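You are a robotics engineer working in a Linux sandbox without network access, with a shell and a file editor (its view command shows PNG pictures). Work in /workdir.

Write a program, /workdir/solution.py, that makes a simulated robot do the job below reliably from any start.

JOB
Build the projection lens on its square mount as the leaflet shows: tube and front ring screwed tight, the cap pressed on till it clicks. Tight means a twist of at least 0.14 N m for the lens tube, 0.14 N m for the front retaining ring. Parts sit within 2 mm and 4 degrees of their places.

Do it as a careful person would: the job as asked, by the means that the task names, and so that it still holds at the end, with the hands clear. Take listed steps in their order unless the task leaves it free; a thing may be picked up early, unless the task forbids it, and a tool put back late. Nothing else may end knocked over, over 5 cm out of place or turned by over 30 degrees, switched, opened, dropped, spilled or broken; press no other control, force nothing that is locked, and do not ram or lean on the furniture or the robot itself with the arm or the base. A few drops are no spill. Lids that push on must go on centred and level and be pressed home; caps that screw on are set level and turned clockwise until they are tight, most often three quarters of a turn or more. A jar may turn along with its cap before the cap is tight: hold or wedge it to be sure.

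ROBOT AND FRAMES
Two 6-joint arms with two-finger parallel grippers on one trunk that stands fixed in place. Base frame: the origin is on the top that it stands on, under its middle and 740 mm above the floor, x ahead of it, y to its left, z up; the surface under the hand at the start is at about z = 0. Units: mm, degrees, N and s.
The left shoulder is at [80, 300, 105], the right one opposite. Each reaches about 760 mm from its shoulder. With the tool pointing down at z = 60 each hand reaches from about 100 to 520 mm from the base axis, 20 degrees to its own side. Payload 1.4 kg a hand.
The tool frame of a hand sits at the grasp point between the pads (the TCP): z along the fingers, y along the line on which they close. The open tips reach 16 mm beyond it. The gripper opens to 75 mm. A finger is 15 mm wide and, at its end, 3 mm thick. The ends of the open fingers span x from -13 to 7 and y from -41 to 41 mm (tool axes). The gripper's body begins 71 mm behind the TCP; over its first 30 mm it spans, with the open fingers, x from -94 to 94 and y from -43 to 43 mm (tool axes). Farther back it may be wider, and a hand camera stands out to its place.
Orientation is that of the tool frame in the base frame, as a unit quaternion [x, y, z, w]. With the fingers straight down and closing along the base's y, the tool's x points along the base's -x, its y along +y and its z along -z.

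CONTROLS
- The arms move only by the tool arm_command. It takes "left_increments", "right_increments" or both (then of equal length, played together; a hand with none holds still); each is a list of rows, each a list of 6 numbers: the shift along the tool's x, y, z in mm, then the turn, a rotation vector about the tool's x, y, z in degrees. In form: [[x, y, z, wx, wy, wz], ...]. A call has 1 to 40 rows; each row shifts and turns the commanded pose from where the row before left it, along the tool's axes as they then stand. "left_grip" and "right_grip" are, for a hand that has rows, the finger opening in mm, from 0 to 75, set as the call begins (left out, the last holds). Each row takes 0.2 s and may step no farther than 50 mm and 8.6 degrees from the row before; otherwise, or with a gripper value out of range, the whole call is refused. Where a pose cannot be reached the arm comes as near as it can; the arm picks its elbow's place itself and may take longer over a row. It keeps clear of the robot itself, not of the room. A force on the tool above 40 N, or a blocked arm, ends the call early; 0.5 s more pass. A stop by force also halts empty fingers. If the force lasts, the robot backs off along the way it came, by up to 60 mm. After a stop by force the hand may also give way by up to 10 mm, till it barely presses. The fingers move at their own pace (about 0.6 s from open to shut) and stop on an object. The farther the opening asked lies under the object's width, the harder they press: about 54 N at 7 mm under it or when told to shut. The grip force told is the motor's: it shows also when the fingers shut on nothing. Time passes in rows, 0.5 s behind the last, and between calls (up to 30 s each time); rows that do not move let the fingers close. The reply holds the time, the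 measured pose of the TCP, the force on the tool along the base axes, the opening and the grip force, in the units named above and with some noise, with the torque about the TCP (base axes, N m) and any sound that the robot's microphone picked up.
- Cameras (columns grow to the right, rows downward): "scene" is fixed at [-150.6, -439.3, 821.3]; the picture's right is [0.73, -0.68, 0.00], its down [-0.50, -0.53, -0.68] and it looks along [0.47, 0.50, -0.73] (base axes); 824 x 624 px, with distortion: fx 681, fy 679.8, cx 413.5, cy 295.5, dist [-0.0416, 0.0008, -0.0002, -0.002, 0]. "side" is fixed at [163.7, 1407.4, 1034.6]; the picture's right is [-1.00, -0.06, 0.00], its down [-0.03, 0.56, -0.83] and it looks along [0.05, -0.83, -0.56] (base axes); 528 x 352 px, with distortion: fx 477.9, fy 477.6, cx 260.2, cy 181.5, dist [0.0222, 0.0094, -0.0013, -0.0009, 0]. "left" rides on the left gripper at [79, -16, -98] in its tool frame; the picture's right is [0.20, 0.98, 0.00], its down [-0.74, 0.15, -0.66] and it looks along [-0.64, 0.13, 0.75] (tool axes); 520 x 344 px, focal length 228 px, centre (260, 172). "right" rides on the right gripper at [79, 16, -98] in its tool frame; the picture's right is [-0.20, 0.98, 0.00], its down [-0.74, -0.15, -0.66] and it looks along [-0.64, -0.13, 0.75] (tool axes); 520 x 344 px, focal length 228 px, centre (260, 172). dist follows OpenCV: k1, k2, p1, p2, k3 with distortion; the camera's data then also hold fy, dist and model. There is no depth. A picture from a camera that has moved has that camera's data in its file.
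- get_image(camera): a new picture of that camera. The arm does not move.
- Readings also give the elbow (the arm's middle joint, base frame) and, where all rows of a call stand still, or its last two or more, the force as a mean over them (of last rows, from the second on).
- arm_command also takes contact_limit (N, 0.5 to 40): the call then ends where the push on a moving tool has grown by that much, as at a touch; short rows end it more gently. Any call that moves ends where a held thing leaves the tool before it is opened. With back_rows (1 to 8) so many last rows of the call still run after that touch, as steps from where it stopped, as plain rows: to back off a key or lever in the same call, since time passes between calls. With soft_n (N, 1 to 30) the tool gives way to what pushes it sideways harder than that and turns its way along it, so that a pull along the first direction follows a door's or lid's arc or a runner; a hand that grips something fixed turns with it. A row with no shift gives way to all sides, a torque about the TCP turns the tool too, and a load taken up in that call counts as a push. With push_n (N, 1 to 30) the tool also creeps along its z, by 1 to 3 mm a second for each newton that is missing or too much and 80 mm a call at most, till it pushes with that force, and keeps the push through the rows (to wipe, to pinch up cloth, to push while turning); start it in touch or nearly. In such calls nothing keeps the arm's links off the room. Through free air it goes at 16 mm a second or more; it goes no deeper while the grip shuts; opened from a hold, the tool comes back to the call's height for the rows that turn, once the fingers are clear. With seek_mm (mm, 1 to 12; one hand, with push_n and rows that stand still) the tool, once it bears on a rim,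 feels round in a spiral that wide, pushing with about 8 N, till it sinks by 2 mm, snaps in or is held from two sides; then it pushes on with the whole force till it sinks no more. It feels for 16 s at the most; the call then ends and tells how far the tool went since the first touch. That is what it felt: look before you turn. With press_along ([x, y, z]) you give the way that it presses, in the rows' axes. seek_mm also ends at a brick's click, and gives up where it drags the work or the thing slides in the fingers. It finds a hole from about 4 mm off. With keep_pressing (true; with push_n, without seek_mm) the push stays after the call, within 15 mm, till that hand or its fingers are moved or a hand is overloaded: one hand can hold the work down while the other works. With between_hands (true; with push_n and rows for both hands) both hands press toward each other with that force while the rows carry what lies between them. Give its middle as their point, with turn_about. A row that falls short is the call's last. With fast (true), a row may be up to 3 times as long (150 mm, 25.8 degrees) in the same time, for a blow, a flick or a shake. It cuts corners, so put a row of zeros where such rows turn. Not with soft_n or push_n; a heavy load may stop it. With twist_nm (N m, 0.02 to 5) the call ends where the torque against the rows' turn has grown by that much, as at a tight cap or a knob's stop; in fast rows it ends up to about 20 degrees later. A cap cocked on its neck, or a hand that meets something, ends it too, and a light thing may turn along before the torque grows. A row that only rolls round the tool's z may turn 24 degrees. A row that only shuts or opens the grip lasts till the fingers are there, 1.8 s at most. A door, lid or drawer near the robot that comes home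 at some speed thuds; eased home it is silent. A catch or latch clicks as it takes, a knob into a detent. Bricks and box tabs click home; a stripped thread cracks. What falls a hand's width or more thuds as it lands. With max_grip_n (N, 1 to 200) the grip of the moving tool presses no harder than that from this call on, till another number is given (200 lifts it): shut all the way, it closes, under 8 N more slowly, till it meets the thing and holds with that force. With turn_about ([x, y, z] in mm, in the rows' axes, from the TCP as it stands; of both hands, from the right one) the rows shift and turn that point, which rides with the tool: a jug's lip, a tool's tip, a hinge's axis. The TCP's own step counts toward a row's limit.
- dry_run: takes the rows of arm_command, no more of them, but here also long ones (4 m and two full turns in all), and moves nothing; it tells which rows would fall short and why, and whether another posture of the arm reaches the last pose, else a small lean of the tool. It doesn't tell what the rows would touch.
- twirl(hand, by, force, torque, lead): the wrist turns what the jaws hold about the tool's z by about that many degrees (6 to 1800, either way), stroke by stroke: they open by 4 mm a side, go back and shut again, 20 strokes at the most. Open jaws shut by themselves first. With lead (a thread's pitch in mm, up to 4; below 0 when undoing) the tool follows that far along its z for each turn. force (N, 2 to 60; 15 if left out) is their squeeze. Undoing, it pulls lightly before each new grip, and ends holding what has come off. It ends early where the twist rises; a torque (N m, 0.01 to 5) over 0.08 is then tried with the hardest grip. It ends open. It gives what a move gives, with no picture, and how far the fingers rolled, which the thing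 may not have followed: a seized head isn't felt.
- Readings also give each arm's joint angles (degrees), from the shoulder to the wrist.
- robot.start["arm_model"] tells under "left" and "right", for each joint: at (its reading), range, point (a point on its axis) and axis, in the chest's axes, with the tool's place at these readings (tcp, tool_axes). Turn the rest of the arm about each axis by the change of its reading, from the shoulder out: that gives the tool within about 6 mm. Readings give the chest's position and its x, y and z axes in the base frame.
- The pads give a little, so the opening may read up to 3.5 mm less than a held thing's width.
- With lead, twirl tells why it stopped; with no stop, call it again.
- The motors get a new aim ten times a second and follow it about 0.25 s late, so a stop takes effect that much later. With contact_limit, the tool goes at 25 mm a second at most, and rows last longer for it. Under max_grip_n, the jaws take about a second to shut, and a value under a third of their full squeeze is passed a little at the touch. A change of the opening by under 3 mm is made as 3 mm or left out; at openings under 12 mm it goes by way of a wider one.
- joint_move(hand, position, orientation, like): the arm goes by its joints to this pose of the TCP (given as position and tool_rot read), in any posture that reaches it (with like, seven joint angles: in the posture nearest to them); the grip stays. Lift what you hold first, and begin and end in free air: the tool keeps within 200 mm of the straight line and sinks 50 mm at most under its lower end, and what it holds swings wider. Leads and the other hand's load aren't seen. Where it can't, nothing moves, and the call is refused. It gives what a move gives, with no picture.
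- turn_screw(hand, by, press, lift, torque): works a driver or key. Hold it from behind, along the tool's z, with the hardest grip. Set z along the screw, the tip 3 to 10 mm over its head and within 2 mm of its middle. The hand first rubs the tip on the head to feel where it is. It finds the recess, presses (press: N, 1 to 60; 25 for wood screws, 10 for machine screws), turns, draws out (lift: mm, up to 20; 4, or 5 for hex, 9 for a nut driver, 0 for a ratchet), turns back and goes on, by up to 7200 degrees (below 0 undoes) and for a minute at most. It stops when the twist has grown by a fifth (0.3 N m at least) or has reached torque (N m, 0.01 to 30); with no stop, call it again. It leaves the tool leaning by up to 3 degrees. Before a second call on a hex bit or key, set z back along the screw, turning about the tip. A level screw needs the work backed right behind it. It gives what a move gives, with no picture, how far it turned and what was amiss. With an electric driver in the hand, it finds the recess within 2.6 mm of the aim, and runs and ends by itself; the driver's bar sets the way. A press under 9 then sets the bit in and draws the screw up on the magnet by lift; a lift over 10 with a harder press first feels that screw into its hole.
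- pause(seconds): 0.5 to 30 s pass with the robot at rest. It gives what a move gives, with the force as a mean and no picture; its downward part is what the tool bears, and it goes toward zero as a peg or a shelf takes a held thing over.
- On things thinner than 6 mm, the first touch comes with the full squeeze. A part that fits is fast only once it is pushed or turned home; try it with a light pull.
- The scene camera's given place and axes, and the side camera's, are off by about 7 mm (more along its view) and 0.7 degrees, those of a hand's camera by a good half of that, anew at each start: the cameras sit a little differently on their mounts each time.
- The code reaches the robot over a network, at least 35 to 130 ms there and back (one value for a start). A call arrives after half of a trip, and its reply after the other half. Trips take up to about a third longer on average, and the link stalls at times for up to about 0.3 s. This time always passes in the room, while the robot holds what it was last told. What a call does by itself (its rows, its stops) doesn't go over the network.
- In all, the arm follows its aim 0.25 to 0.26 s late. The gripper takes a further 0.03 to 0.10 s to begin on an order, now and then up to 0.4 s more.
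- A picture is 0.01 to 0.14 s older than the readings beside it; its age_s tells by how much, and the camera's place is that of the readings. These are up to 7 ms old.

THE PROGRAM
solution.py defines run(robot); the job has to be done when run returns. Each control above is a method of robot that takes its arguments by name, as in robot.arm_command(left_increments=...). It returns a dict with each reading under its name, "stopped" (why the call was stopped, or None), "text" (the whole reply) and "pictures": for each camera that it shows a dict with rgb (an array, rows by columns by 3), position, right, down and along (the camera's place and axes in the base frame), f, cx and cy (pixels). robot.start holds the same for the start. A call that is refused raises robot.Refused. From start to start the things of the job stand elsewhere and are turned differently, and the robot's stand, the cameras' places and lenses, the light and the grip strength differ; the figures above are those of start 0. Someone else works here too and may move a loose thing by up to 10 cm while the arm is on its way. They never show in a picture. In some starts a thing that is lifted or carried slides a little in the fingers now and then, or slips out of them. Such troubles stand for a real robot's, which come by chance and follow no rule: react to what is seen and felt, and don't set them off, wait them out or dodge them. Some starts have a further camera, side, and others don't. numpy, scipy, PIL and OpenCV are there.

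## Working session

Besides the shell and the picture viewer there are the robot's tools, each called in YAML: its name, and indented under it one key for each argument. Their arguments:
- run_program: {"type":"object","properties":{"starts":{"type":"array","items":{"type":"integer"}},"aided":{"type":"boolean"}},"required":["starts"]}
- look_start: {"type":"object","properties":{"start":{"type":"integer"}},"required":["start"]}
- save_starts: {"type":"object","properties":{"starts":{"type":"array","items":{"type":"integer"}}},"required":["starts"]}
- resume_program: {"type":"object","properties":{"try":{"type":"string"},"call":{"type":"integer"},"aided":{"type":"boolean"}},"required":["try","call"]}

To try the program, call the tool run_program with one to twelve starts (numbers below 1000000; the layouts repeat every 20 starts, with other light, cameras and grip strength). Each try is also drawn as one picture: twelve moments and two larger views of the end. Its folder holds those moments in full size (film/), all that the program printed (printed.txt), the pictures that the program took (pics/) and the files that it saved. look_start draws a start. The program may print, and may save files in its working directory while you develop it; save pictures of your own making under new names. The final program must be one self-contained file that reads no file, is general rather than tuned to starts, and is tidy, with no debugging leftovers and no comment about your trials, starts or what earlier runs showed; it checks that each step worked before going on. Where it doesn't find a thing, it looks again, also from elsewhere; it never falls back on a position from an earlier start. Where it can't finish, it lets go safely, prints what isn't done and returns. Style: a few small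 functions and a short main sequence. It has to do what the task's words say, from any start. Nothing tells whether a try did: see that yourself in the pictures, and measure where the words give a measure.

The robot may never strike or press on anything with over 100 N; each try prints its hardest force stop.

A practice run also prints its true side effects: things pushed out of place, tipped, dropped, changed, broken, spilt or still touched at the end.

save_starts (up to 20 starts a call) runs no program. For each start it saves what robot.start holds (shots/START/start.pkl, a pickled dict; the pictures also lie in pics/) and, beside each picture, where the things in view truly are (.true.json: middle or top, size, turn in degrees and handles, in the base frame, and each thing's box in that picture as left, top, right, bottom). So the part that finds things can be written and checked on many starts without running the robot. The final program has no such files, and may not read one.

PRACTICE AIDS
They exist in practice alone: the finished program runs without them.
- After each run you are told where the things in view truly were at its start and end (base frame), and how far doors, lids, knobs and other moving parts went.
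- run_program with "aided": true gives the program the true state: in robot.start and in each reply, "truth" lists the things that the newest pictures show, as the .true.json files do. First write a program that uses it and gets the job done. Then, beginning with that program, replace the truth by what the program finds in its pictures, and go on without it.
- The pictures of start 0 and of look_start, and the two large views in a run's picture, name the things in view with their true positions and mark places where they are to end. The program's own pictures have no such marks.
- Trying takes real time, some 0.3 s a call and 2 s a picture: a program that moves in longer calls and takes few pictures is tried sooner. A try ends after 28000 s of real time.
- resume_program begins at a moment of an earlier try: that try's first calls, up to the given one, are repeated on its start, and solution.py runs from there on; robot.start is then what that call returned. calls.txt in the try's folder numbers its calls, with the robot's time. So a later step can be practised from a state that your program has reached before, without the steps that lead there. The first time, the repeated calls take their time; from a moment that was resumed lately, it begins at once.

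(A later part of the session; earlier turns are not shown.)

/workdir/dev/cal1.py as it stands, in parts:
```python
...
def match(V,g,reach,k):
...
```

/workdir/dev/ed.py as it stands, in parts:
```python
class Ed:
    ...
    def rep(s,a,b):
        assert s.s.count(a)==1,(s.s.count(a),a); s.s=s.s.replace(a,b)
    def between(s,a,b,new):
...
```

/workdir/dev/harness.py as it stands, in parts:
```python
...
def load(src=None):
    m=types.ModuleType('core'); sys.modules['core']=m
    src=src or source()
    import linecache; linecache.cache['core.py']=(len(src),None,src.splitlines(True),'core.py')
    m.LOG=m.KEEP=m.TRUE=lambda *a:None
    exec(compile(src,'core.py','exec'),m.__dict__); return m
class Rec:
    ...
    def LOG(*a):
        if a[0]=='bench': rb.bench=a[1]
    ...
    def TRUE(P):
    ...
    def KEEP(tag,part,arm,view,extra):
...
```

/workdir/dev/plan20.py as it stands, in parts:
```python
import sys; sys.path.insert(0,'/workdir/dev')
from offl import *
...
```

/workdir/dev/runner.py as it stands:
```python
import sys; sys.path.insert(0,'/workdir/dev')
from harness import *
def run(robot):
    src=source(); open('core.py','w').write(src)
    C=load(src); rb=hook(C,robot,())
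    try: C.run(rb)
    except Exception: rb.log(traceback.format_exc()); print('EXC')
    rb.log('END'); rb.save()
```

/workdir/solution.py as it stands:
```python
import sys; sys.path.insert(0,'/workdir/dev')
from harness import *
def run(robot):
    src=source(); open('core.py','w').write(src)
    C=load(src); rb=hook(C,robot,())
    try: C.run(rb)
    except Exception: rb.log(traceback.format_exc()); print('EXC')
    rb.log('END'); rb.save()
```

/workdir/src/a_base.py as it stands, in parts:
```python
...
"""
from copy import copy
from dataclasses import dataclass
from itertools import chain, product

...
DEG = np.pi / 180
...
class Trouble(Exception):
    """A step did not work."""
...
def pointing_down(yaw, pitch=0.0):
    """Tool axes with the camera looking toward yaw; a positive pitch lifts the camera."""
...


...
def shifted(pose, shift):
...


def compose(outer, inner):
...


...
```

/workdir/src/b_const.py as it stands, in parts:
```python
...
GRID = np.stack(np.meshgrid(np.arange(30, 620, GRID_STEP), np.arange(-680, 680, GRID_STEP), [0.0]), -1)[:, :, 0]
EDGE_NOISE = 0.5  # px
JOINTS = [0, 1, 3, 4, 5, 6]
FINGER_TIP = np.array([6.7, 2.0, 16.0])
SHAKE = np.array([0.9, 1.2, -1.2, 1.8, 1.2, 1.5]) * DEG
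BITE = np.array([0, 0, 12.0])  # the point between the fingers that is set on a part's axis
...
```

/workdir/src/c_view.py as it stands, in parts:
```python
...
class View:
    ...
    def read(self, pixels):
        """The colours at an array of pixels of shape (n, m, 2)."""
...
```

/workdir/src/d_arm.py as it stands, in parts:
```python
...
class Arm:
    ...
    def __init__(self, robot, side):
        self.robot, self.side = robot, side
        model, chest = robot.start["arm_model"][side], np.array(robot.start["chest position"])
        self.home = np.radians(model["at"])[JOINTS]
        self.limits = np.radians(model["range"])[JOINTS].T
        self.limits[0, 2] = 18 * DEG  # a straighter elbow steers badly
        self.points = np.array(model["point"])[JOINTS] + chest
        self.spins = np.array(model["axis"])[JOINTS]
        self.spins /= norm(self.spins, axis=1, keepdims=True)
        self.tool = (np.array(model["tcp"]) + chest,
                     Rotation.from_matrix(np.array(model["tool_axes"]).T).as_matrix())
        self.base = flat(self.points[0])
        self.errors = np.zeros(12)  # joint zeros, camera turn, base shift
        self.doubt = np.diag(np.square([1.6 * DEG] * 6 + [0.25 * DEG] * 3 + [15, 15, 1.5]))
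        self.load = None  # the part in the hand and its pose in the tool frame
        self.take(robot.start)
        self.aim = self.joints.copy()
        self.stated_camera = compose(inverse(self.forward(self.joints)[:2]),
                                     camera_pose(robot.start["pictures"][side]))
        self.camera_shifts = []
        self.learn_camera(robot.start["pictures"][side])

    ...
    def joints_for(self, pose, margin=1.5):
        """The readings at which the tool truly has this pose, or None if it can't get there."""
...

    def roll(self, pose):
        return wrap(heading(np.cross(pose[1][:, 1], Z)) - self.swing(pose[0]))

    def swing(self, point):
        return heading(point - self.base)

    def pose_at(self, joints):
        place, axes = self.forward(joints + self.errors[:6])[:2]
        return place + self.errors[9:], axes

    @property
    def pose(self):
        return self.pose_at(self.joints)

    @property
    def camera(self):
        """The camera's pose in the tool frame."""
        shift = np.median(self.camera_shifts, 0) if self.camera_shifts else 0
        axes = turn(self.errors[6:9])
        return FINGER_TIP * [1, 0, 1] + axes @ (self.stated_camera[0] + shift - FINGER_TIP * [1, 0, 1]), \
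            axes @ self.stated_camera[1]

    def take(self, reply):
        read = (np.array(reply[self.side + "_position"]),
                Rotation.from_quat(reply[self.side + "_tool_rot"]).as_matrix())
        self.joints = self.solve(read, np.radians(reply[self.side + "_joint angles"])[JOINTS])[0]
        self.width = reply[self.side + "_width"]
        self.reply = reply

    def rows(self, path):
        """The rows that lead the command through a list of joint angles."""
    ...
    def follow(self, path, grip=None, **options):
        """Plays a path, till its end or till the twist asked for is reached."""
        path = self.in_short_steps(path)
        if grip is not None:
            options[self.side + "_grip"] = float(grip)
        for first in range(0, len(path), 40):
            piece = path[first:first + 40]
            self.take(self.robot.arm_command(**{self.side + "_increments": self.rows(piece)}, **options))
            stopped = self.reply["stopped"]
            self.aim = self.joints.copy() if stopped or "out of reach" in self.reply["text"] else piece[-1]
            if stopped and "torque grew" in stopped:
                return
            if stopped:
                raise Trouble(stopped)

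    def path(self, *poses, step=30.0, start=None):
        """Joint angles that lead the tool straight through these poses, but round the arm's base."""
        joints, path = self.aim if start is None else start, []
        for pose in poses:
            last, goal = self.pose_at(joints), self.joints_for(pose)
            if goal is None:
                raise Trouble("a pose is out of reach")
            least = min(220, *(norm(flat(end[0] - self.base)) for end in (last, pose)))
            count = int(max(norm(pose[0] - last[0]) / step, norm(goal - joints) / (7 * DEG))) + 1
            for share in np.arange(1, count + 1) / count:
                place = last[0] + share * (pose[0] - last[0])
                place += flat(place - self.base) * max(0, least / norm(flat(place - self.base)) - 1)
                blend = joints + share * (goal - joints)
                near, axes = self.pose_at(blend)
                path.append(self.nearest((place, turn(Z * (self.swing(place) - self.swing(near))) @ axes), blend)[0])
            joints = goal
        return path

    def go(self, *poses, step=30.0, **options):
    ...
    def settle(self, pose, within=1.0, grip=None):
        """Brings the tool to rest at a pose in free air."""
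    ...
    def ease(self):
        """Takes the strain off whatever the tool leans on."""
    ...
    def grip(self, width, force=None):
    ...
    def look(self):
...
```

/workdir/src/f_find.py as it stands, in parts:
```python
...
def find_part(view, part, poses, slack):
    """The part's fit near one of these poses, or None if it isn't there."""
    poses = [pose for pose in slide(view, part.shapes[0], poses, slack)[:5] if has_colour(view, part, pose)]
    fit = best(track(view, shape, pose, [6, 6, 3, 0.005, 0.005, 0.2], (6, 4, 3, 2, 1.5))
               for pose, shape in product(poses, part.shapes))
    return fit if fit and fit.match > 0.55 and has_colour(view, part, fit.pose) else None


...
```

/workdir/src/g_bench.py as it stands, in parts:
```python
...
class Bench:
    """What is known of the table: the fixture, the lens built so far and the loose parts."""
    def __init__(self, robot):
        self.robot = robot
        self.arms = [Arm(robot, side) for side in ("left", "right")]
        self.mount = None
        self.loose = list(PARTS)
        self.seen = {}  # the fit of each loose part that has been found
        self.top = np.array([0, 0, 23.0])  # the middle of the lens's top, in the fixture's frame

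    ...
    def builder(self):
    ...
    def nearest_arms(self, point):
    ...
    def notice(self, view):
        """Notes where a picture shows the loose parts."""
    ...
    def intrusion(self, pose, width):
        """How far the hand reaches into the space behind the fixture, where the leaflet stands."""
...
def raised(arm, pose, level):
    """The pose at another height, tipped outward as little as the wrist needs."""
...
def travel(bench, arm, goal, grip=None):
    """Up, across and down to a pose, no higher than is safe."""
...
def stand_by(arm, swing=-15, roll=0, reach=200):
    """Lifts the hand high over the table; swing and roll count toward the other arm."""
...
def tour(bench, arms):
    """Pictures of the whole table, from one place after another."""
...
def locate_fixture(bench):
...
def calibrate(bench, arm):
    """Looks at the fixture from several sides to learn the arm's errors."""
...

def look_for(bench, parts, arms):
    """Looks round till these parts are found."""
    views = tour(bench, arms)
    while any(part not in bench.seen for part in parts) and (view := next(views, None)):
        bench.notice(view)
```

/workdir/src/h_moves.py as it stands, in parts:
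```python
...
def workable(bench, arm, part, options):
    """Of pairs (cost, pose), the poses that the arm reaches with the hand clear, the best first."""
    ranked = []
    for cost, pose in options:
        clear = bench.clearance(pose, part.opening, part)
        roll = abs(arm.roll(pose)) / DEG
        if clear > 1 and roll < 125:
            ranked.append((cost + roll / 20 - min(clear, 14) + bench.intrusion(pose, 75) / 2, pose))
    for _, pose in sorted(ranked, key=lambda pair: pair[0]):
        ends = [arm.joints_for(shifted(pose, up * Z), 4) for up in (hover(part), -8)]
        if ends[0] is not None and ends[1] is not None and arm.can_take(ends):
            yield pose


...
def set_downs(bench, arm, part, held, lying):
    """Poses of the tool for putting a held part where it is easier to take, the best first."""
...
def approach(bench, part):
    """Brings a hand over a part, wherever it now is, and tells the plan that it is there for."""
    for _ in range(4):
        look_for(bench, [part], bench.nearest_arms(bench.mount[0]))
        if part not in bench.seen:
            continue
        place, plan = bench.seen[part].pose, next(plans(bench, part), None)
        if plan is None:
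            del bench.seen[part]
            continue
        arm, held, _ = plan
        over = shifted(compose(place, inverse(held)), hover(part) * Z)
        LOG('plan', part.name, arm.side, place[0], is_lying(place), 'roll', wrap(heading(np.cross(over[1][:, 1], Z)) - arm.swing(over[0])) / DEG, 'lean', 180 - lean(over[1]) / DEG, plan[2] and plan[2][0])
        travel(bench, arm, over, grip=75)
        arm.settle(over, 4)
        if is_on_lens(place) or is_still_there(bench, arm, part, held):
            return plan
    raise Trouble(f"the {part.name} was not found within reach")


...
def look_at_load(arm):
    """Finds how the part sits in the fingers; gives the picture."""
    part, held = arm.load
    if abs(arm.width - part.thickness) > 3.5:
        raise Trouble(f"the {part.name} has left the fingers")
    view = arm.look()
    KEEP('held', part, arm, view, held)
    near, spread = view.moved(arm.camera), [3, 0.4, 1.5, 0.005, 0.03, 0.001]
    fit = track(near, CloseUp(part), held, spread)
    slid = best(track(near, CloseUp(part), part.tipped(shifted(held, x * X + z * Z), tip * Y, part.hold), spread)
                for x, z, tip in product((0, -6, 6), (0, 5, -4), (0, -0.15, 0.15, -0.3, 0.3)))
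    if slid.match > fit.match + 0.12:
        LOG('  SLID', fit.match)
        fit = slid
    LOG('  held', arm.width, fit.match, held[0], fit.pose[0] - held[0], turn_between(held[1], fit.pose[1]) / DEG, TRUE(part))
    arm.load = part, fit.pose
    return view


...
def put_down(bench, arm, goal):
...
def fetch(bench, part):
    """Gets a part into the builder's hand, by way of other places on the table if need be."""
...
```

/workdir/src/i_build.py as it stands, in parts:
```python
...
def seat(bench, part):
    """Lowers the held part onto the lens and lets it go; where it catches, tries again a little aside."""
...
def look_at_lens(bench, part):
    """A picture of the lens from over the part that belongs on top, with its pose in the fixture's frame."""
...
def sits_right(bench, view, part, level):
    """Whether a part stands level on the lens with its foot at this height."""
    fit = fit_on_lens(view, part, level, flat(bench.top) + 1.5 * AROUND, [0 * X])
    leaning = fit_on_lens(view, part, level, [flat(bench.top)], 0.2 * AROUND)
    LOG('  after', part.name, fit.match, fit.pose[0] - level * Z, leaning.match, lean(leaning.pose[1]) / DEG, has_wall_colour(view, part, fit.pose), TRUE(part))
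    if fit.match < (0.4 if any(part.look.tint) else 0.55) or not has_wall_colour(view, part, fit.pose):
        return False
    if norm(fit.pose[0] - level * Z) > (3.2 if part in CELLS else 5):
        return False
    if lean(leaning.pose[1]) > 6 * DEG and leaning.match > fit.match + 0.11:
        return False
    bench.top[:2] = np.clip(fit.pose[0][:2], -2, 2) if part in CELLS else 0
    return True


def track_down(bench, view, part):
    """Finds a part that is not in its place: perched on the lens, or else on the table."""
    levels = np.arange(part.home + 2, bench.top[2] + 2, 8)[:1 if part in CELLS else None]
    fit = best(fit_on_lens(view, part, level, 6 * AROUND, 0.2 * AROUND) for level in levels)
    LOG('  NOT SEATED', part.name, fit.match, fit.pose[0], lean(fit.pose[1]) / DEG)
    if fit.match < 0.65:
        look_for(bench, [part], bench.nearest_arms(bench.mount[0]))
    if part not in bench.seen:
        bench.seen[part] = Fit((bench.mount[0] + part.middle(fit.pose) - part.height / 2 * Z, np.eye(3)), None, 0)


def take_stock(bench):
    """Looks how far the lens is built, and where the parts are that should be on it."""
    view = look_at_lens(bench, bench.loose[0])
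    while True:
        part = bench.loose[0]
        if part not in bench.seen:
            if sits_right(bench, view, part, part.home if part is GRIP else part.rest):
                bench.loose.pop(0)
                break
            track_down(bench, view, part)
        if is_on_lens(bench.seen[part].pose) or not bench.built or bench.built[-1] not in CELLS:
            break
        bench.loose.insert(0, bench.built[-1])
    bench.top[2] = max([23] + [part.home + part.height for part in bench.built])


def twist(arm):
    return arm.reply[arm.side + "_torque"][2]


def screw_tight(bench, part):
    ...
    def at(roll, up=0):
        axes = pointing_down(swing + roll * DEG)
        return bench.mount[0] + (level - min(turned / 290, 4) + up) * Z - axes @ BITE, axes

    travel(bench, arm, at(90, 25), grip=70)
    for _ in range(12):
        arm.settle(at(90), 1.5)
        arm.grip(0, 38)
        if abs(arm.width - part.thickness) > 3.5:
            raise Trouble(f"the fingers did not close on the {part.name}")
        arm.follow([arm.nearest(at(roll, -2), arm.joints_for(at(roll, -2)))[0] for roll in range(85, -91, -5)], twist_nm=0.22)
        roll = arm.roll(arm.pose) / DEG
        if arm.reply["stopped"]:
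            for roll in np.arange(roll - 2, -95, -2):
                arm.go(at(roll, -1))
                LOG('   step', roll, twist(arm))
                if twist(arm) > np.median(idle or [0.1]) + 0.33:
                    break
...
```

View /tmp/m.png

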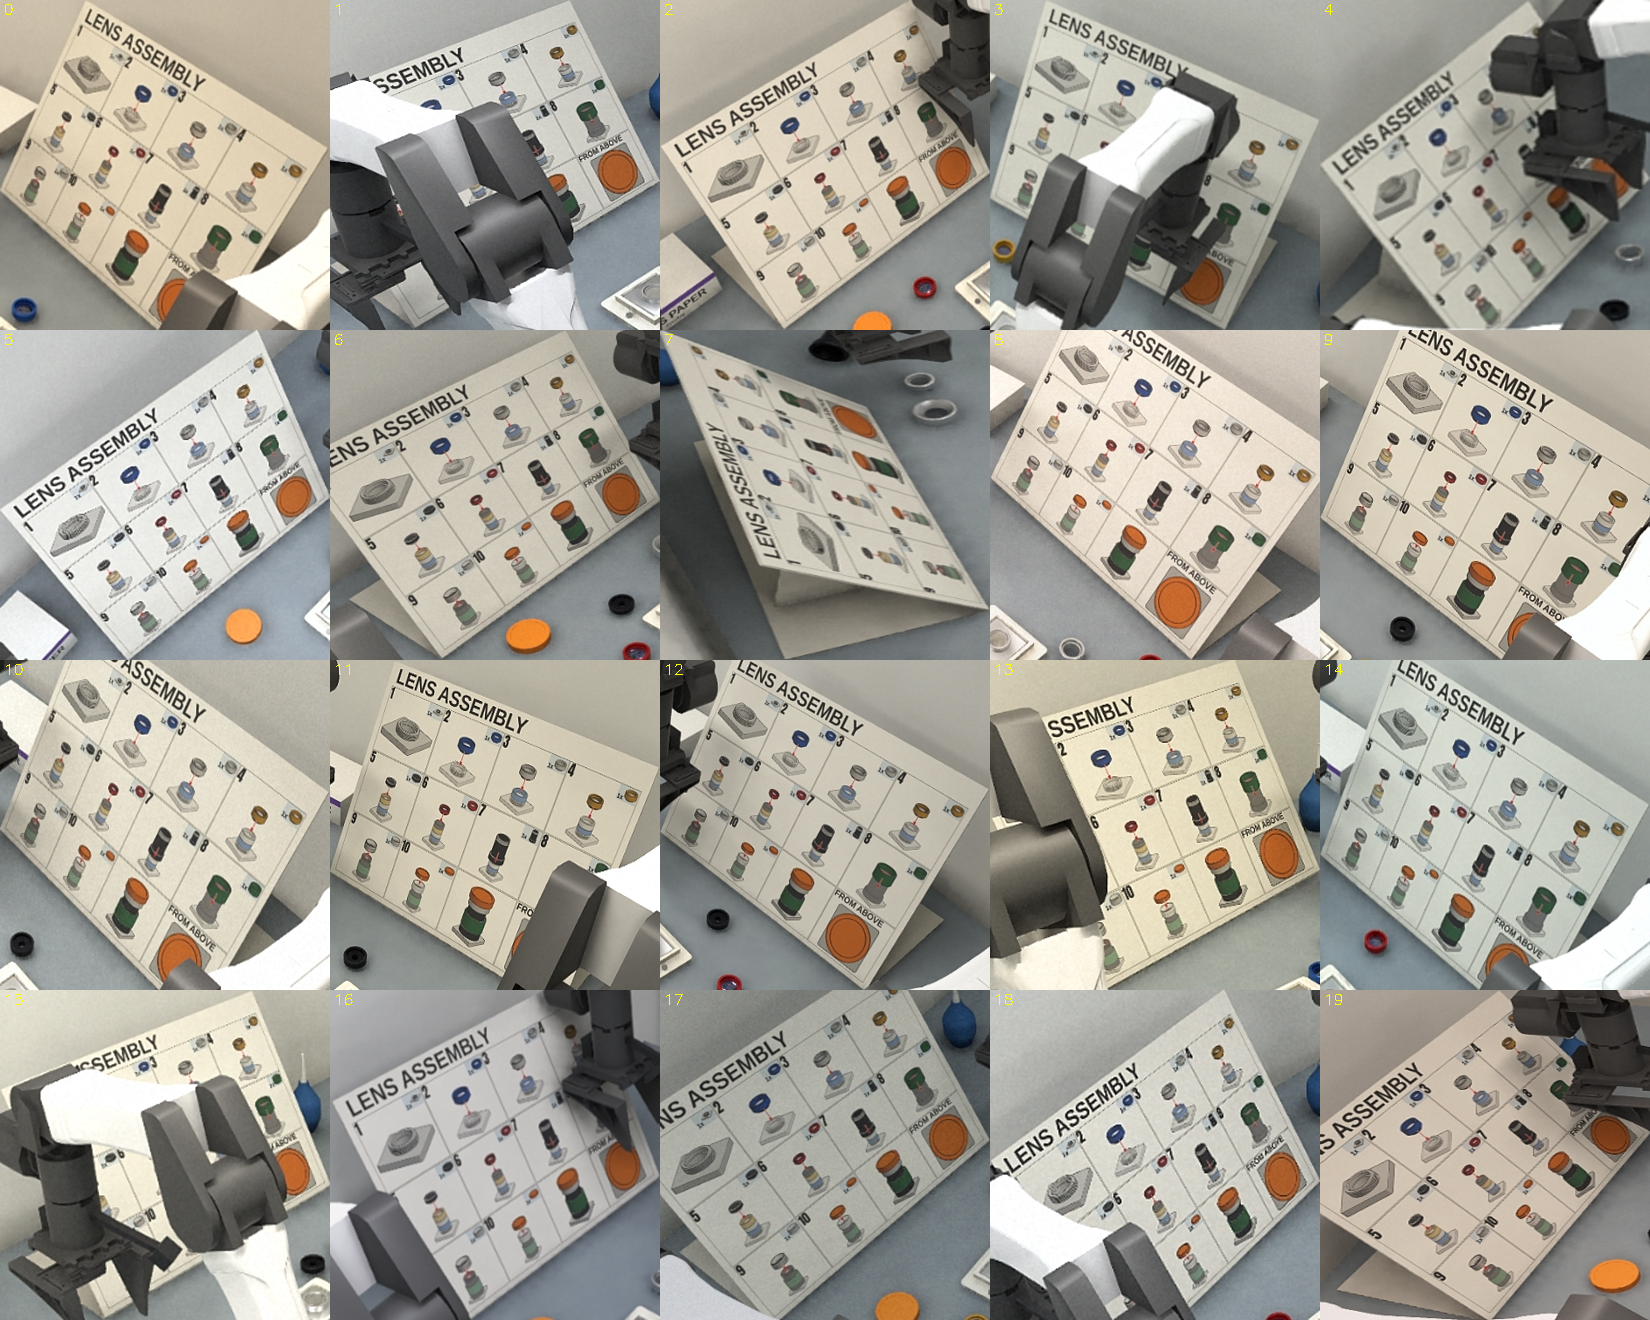

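```bash
cd /workdir && cat > /tmp/e.py <<'E'
import sys; sys.path.insert(0,'/workdir/dev')
from ed import Ed
with Ed('a_base.py') as e:
    e.rep("from copy import copy\nfrom dataclasses import dataclass\n","from contextlib import suppress\nfrom copy import copy\nfrom dataclasses import dataclass\nfrom functools import wraps\n")
with Ed('d_arm.py') as e:
    e.rep('''        self.take(robot.start)
''','''        self.heard_snap = False
        self.take(robot.start)
''')
    e.rep('''            self.take(self.robot.arm_command(**{self.side + "_increments": self.rows(piece)}, **options))
            stopped = self.reply["stopped"]
''','''            try:
                self.take(self.robot.arm_command(**{self.side + "_increments": self.rows(piece)}, **options))
            except self.robot.Refused as refusal:
                raise Trouble(f"a move was refused ({refusal})") from refusal
            self.heard_snap |= "snap" in self.reply["text"]
            stopped = self.reply["stopped"]
''')
with Ed('g_bench.py') as e:
    e.rep('''        self.top = np.array''','''        self.turned = {TUBE: 0, FRONT: 0}  # degrees that each has been screwed on
        self.misses = 0  # close looks in a row that did not show their part
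        self.top = np.array''')
    e.between('def look_for',None,'''def look_for(bench, parts):
    """Looks round till those of these parts that are missing have shown clearly."""
    missing, views = [part for part in parts if part not in bench.seen], tour(bench, bench.nearest_arms(bench.mount[0]))
    while any(part not in bench.seen or bench.seen[part].match < 0.78 for part in missing):
        view = next(views, None)
        if view is None:
            return
        bench.notice(view)


''')
with Ed('h_moves.py') as e:
    e.rep('''        roll = abs(arm.roll(pose)) / DEG
        if clear > 1 and roll < 125:
            ranked.append((cost + roll / 20 - min(clear, 14) + bench.intrusion(pose, 75) / 2, pose))
''','''        roll = arm.roll(pose) / DEG
        if clear > 1 and abs(roll) < 125:
            awkward = abs(roll - VIEWPOINTS[bench.misses % len(VIEWPOINTS)]) / 20
            ranked.append((cost + awkward - min(clear, 14) + bench.intrusion(pose, 75) / 2, pose))
''')
    e.rep("look_for(bench, [part], bench.nearest_arms(bench.mount[0]))","look_for(bench, [part])")
    e.rep('''            return plan
    raise''','''            bench.misses = 0
            return plan
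        bench.misses += part not in bench.seen
    raise''')
    e.rep("fit.match + 0.12","fit.match + 0.18")
with Ed('f_find.py') as e:
    e.rep("fit.match > 0.55","fit.match > 0.5")
with Ed('b_const.py') as e:
    e.rep("HAND = ","VIEWPOINTS = (0, 0, 75, -75)  # rolls of the hand for one close look after another\nHAND = ")
with Ed('i_build.py') as e:
    e.rep("look_for(bench, [part], bench.nearest_arms(bench.mount[0]))","look_for(bench, [part])")
    e.rep("(3.2 if part in CELLS else 5)","(3.2 if part in CELLS else 5.5)")
    e.between('def take_stock','    """Looks how far','''def confirm(bench, part):
    if not sits_right(bench, look_at_lens(bench, part), part, part.home):
        raise Trouble(f"the {part.name} is not in its place")


# ---------------------------------------------------------------- steps

def recover(bench):
    """Sets down whatever a hand still holds, and takes the hands up and away."""
    for arm in bench.arms:
        with suppress(Trouble):
            if arm.load and arm.holds(arm.load[0]):
                part, held = arm.load
                bench.seen[part] = Fit(compose(arm.pose, held), None, 0.0)
                for goal in islice(set_downs(bench, arm, part, held, False), 1):
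                    put_down(bench, arm, goal)
        arm.load = None
        with suppress(Trouble):
            arm.grip(min(arm.width + 14, 75))
            stand_by(arm)
            arm.grip(75)


def insistent(step):
    """Makes a step try again after a trouble."""
    @wraps(step)
    def tries(bench, *arguments):
        for _ in range(3):
            try:
                return step(bench, *arguments)
            except Trouble:
                LOG('TROUBLE', sys.exc_info()[1])
                recover(bench)
        return step(bench, *arguments)
    return tries


@insistent
def get_ready(bench):
    """Finds the fixture, learns the arms' errors on it, and finds the parts."""
    locate_fixture(bench)
    for arm in bench.nearest_arms(bench.mount[0])[::-1]:
        calibrate(bench, arm)
    look_for(bench, PARTS)


@insistent
def take_stock(bench):
''')
    e.between('def twist(arm)',None,'''def put_on(bench, part):
    """Builds the lens up to this part, making good whatever goes wrong on the way."""
    for _ in range(8):
        try:
            fetch(bench, bench.loose[0])
            seat(bench, bench.loose[0])
        except Trouble:
            LOG('TROUBLE', sys.exc_info()[1])
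            KEEP('trouble', bench.loose[0], bench.builder, bench.builder.look(), None)
            LOG('   ', TRUE(bench.loose[0]))
            recover(bench)
        take_stock(bench)
        if part in bench.built:
            return
    raise Trouble(f"the {bench.loose[0].name} could not be put on")


def screw_grasp(bench, part, roll, up=0):
    """The tool's pose round a threaded part, as far down as that has been screwed."""
    level = part.rest + part.height - (8 if part is TUBE else 10) - min(bench.turned[part] / 290, 4)
    axes = pointing_down(bench.builder.swing(bench.mount[0]) + roll * DEG)
    return bench.mount[0] + (level + up) * Z - axes @ BITE, axes


def stroke(bench, part, idle):
    """Turns a part clockwise by up to half a turn; tells whether it has come tight.

    idle gathers the twist that is read while the thread runs free.
    """
    arm = bench.builder
    arm.settle(screw_grasp(bench, part, 90), 1.5)
    arm.grip(0, 38)
    if not arm.holds(part):
        raise Trouble(f"the fingers did not close on the {part.name}")
    poses = [screw_grasp(bench, part, roll, -2) for roll in range(85, -91, -5)]
    arm.follow([arm.reach(pose) for pose in poses], twist_nm=0.22)
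    if not arm.reply["stopped"]:
        idle.append(arm.twist)
    tight = np.median(idle or [0.1]) + TIGHT
    for roll in np.arange(arm.roll(arm.pose) / DEG - 2, -95, -2) if arm.reply["stopped"] else ():
        arm.go(screw_grasp(bench, part, roll, -1))
        LOG('   step', roll, arm.twist)
        if arm.twist > tight:
            break
    bench.turned[part] += 90 - arm.roll(arm.pose) / DEG
    LOG('  stroke', bench.turned[part], arm.twist, arm.width, arm.pose[0] - screw_grasp(bench, part, 0)[0])
    return arm.twist > tight


@insistent
def screw_tight(bench, part):
    """Screws a part on, stroke by stroke, till the twist is well over what is asked."""
    arm, idle = bench.builder, []
    travel(bench, arm, screw_grasp(bench, part, 90, 25), grip=70)
    for _ in range(12):
        tight = stroke(bench, part, idle)
        arm.ease()
        arm.grip(70)
        if tight:
            break
        arm.go(screw_grasp(bench, part, 90))
    arm.go(raised(arm, arm.pose, arm.pose[0][2] + 35))
    if not tight or bench.turned[part] < 720:
        raise Trouble(f"the {part.name} does not run home on its thread")
    confirm(bench, part)


@insistent
def press_home(bench, part):
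    """Presses a part down with the finger tips till it clicks."""
    arm = bench.builder
    axes = pointing_down(arm.swing(bench.mount[0]) + np.pi / 2)
    touch = bench.mount[0] + (part.rest + part.height + FINGER_TIP[2]) * Z, axes
    travel(bench, arm, shifted(touch, 8 * Z), grip=20)
    arm.settle(shifted(touch, 8 * Z), 2)
    for depth in range(0, 80, 4):
        arm.go(shifted(touch, -depth * Z))
        LOG('  press', depth, arm.reply[arm.side + "_force"][2], arm.pose[0] - touch[0])
        if arm.heard_snap or arm.reply[arm.side + "_force"][2] > 35:
            break
    arm.go(raised(arm, touch, touch[0][2] + 25))
    if not arm.heard_snap:
        raise Trouble(f"the {part.name} did not click")
    confirm(bench, part)


def run(robot):
    bench = Bench(robot)
    LOG('bench', bench)
    steps = [*((put_on, cell) for cell in CELLS), (put_on, TUBE), (screw_tight, TUBE), (put_on, GRIP),
             (put_on, FRONT), (screw_tight, FRONT), (put_on, CAP), (press_home, CAP)]
    try:
        get_ready(bench)
        for step, part in list(steps):
            step(bench, part)
            steps.pop(0)
        print("The lens is built: tube and front ring are tight, and the cap has clicked.")
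    except Trouble as trouble:
        undone = ", ".join(f"{step.__name__.replace('_', ' ')} the {part.name}" for step, part in steps)
        print(f"Gave up, since {trouble}. Not done: {undone}.")
    recover(bench)
''')
with Ed('a_base.py') as e:
    e.rep("import chain, product","import chain, islice, product")
with Ed('b_const.py') as e:
    e.rep("EDGE_NOISE = 0.5  # px\n","EDGE_NOISE = 0.5  # px\nTIGHT = 0.33  # N m over the twist of a free thread; 0.14 is asked, and the rest allows for the reading's errors\n")
with Ed('d_arm.py') as e:
    e.rep('''    def roll(self, pose):''','''    def reach(self, pose):
        joints = self.joints_for(pose)
        if joints is None:
            raise Trouble("a pose is out of reach")
        return joints

    def roll(self, pose):''')
    e.rep('''            last, goal = self.pose_at(joints), self.joints_for(pose)
            if goal is None:
                raise Trouble("a pose is out of reach")
''','''            last, goal = self.pose_at(joints), self.reach(pose)
''')
    e.rep('''    def take(self, reply):''','''    @property
    def twist(self):
        return self.reply[self.side + "_torque"][2]

    def holds(self, part):
        return abs(self.width - part.thickness) < 3.5

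    def take(self, reply):''')
with Ed('h_moves.py') as e:
    e.rep('''    if abs(arm.width - part.thickness) > 3.5:
        raise Trouble(f"the fingers''','''    if not arm.holds(part):
        raise Trouble(f"the fingers''')
    e.rep('''    if abs(arm.width - part.thickness) > 3.5:
        raise Trouble(f"the {part''','''    if not arm.holds(part):
        raise Trouble(f"the {part''')
E
python3 /tmp/e.py && sed -i 's/    m.LOG=m.KEEP=m.TRUE=lambda \*a:None/    m.LOG=m.KEEP=m.TRUE=lambda *a:None; m.sys=sys/' dev/harness.py && cat > dev/build.py <<'E'
import glob,re
src='\n\n\n'.join(open(f).read().strip('\n') for f in sorted(glob.glob('/workdir/src/*.py')))+'\n'
out=''.join(l for l in src.splitlines(True) if not re.match(r'\s*(LOG|KEEP)\(',l))
open('/workdir/final.py','w').write(out)
compile(out,'final.py','exec')
print(len(out.splitlines()),'lines; longest',max(map(len,out.splitlines())))
E
python3 dev/build.py; python3 -m pyflakes final.py 2>&1 | head; python3 dev/plan20.py 1 3 12 | cut -c1-250; grep -h -B1 -A3 'torque grew' runs/028_start8/log.txt | cut -c1-140 | head -30
```

```text
1331 lines; longest 120
python3.13: No module named pyflakes
1 blu:l0/0 | spa:r75/0>(130,45)-3/0 l15/0 | gol:l0/0 | ape:l-45/0 | red:l0/0 | len:r48/47>(130,70)-118/47 l0/-0@90 | rib:l42/0@45 | fro:l-45/0@45 | ora:l15/0@90 0.9s
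3 blu:r0/0 | spa:r0/0 | gol:r75/0 | ape:r0/0 | red:l15/-30>(180,20)8/-30 r0/-0 | len:r-49/47>(305,-530)-95/47 r0/0 | rib:r3/0 | fro:r0/0 | ora:r15/0 0.6s
12 blu:l0/0 | spa:l-105/10 | gol:l0/0 | ape:l-90/0 | red:l-30/0 | len:r-15/-30>(155,-55)-4/-30 l0/0 | rib:l-4/0 | fro:l0/0 | ora:l45/0 0.8s
[340 p53 668s]   stroke 1073.49 0.29 41.1 [ 0.87 -1.84  1.64]
[346 p53 684s] STOPPED stopped in row 3 (left hand): the torque grew by the amount asked; the commanded pose is now the measured one
[346 p53 684s] TEXT ['stopped in row 3 (left hand): the torque grew by the amount asked; the commanded pose is now the measured one']
[347 p53 684s]    step 79.77 0.2
[348 p53 685s]    step 77.77 0.38
[349 p53 686s]    step 75.77 0.38
--
[455 p64 949s]   stroke 1073.46 0.24 47.3 [ 0.01 -1.89  1.64]
[461 p64 965s] STOPPED stopped in row 4 (left hand): the torque grew by the amount asked; the commanded pose is now the measured one
[461 p64 965s] TEXT ['stopped in row 4 (left hand): the torque grew by the amount asked; the commanded pose is now the measured one']
[462 p64 965s]    step 77.97 0.24
[463 p64 966s]    step 75.97 0.61
[463 p64 966s]   stroke 1087.49 0.61 47.5 [-0.56 -0.39 -0.63]
```

```bash
cd /workdir && cp final.py solution.py
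```

```text
(no output)
```

run_program:
  starts: [12,15]

```text
start 12: the program ran to its end; ended at 1031 s after 500 calls; force stops 0; side effects: none; picture: runs/030_start12/film.png
truly, at the start (base frame, mm): blue lens cell middle [237.0, 160.0, 8.0], turned 81.0 degrees; spacer ring middle [347.0, -118.0, 8.0], turned -80.0 degrees; gold lens cell middle [162.0, -23.0, 9.0], turned 131.0 degrees; aperture stop middle [447.0, 120.0, 7.0], turned 81.0 degrees; red lens cell middle [383.0, 19.0, 7.0], turned 153.0 degrees; ribbed grip ring middle [382.0, 375.0, 13.0], turned -117.0 degrees; lens tube middle [444.0, -159.0, 32.0], turned -101.0 degrees; front retaining ring middle [265.0, -42.0, 10.0], turned -87.0 degrees; orange dust cap middle [374.0, 234.0, 6.0], turned -133.0 degrees; square lens mount middle [330.0, 140.0, 16.0], turned -90.0 degrees; lens leaflet middle [608.0, 121.0, 133.0], turned -85.0 degrees; dust blower middle [665.0, -210.0, 66.0], turned -90.0 degrees; sealed lens paper pack middle [660.0, 530.0, 23.0], turned -85.0 degrees
truly, at the end (base frame, mm): blue lens cell middle [330.0, 140.0, 27.0], turned 84.0 degrees; spacer ring middle [330.0, 140.0, 38.0], turned -16.0 degrees; gold lens cell middle [330.0, 140.0, 50.0], turned 168.0 degrees; aperture stop middle [329.0, 140.0, 61.0], turned 160.0 degrees; red lens cell middle [330.0, 140.0, 71.0], turned -178.0 degrees; ribbed grip ring middle [330.0, 140.0, 42.0], turned -154.0 degrees; lens tube middle [330.0, 140.0, 47.0], turned 4.0 degrees; front retaining ring middle [330.0, 140.0, 82.0], turned -60.0 degrees; orange dust cap middle [330.0, 140.0, 91.0], turned 179.0 degrees; square lens mount middle [330.0, 140.0, 16.0], turned -91.0 degrees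; lens leaflet middle [608.0, 121.0, 133.0], turned -85.0 degrees
The lens is built: tube and front ring are tight, and the cap has clicked.

start 15: the program ran to its end; ended at 1279 s after 626 calls; force stops 0; side effects: none; picture: runs/030_start15/film.png
truly, at the start (base frame, mm): blue lens cell middle [260.0, 103.0, 8.0], turned -29.0 degrees; spacer ring middle [398.0, -182.0, 8.0], turned -89.0 degrees; gold lens cell middle [395.0, -89.0, 9.0], turned 95.0 degrees; aperture stop middle [396.0, -29.0, 7.0], turned -116.0 degrees; red lens cell middle [152.0, 98.0, 7.0], turned -25.0 degrees; ribbed grip ring middle [268.0, 287.0, 13.0], turned -95.0 degrees; lens tube middle [415.0, -279.0, 23.0], turned -162.0 degrees; front retaining ring middle [194.0, -79.0, 10.0], turned -86.0 degrees; orange dust cap middle [343.0, 198.0, 6.0], turned -122.0 degrees; dust blower middle [665.0, -310.0, 66.0], turned -90.0 degrees; square lens mount middle [330.0, 40.0, 16.0], turned -90.0 degrees; sealed lens paper pack middle [660.0, 430.0, 23.0], turned -85.0 degrees; lens leaflet middle [618.0, 6.0, 133.0], turned -92.0 degrees
truly, at the end (base frame, mm): blue lens cell middle [330.0, 40.0, 27.0], turned -27.0 degrees; spacer ring middle [330.0, 40.0, 38.0], turned -87.0 degrees; gold lens cell middle [330.0, 40.0, 50.0], turned -149.0 degrees; aperture stop middle [330.0, 40.0, 61.0], turned -79.0 degrees; red lens cell middle [330.0, 40.0, 71.0], turned -2.0 degrees; ribbed grip ring middle [330.0, 40.0, 42.0], turned 166.0 degrees; lens tube middle [330.0, 40.0, 47.0], turned -80.0 degrees; front retaining ring middle [330.0, 40.0, 82.0], turned -58.0 degrees; orange dust cap middle [330.0, 40.0, 91.0], turned -57.0 degrees; square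 lens mount middle [330.0, 40.0, 16.0], turned -91.0 degrees; sealed lens paper pack middle [660.0, 430.0, 23.0], turned -85.0 degrees; dust blower middle [665.0, -310.0, 66.0], turned -90.0 degrees
The lens is built: tube and front ring are tight, and the cap has clicked.
```

View /workdir/runs/030_start15/film.png

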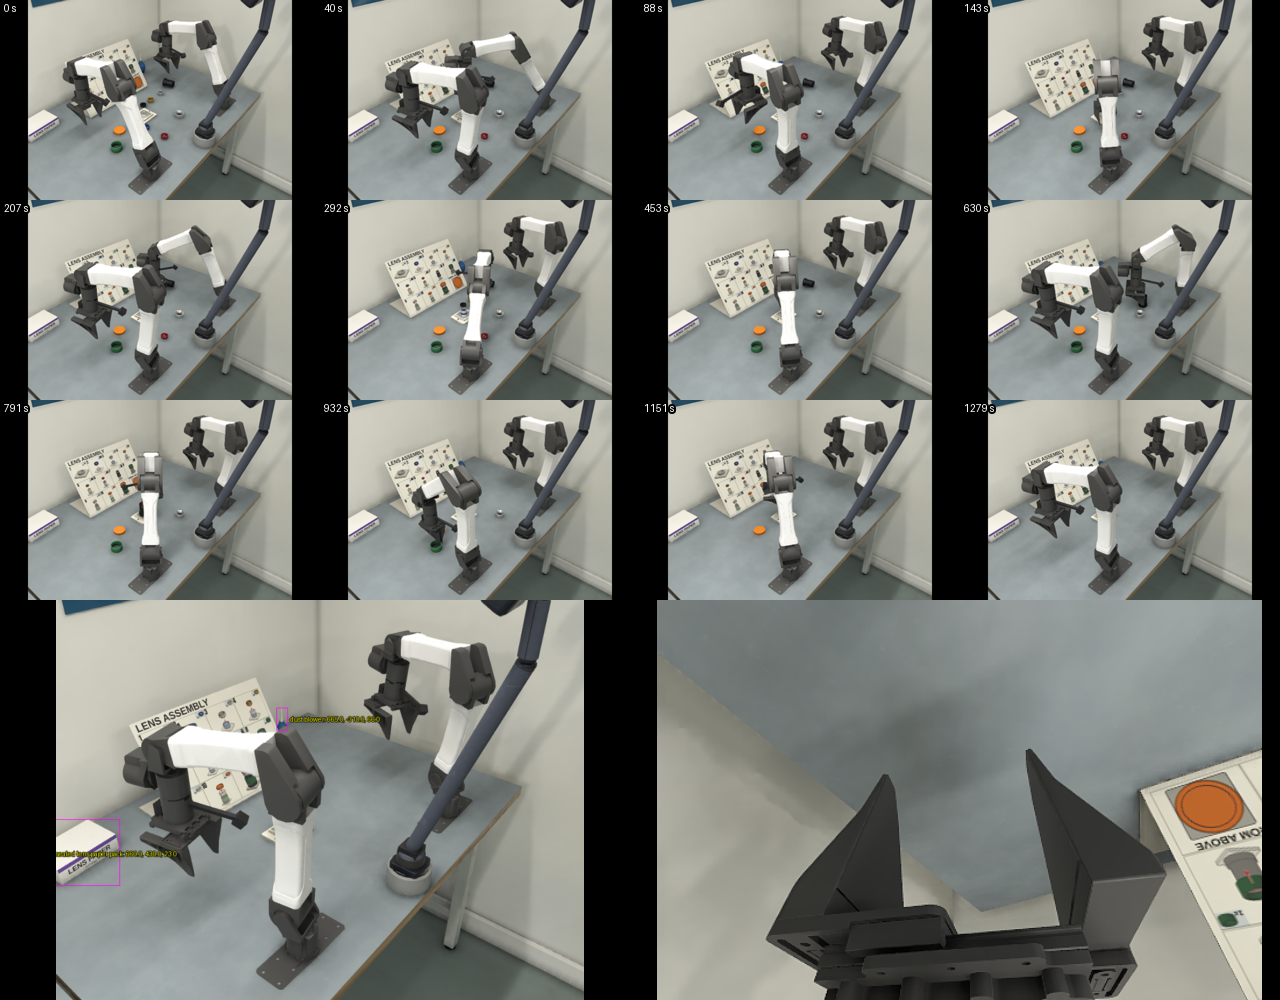

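```bash
cd /workdir && cp dev/runner.py solution.py
```

```text
(no output)
```

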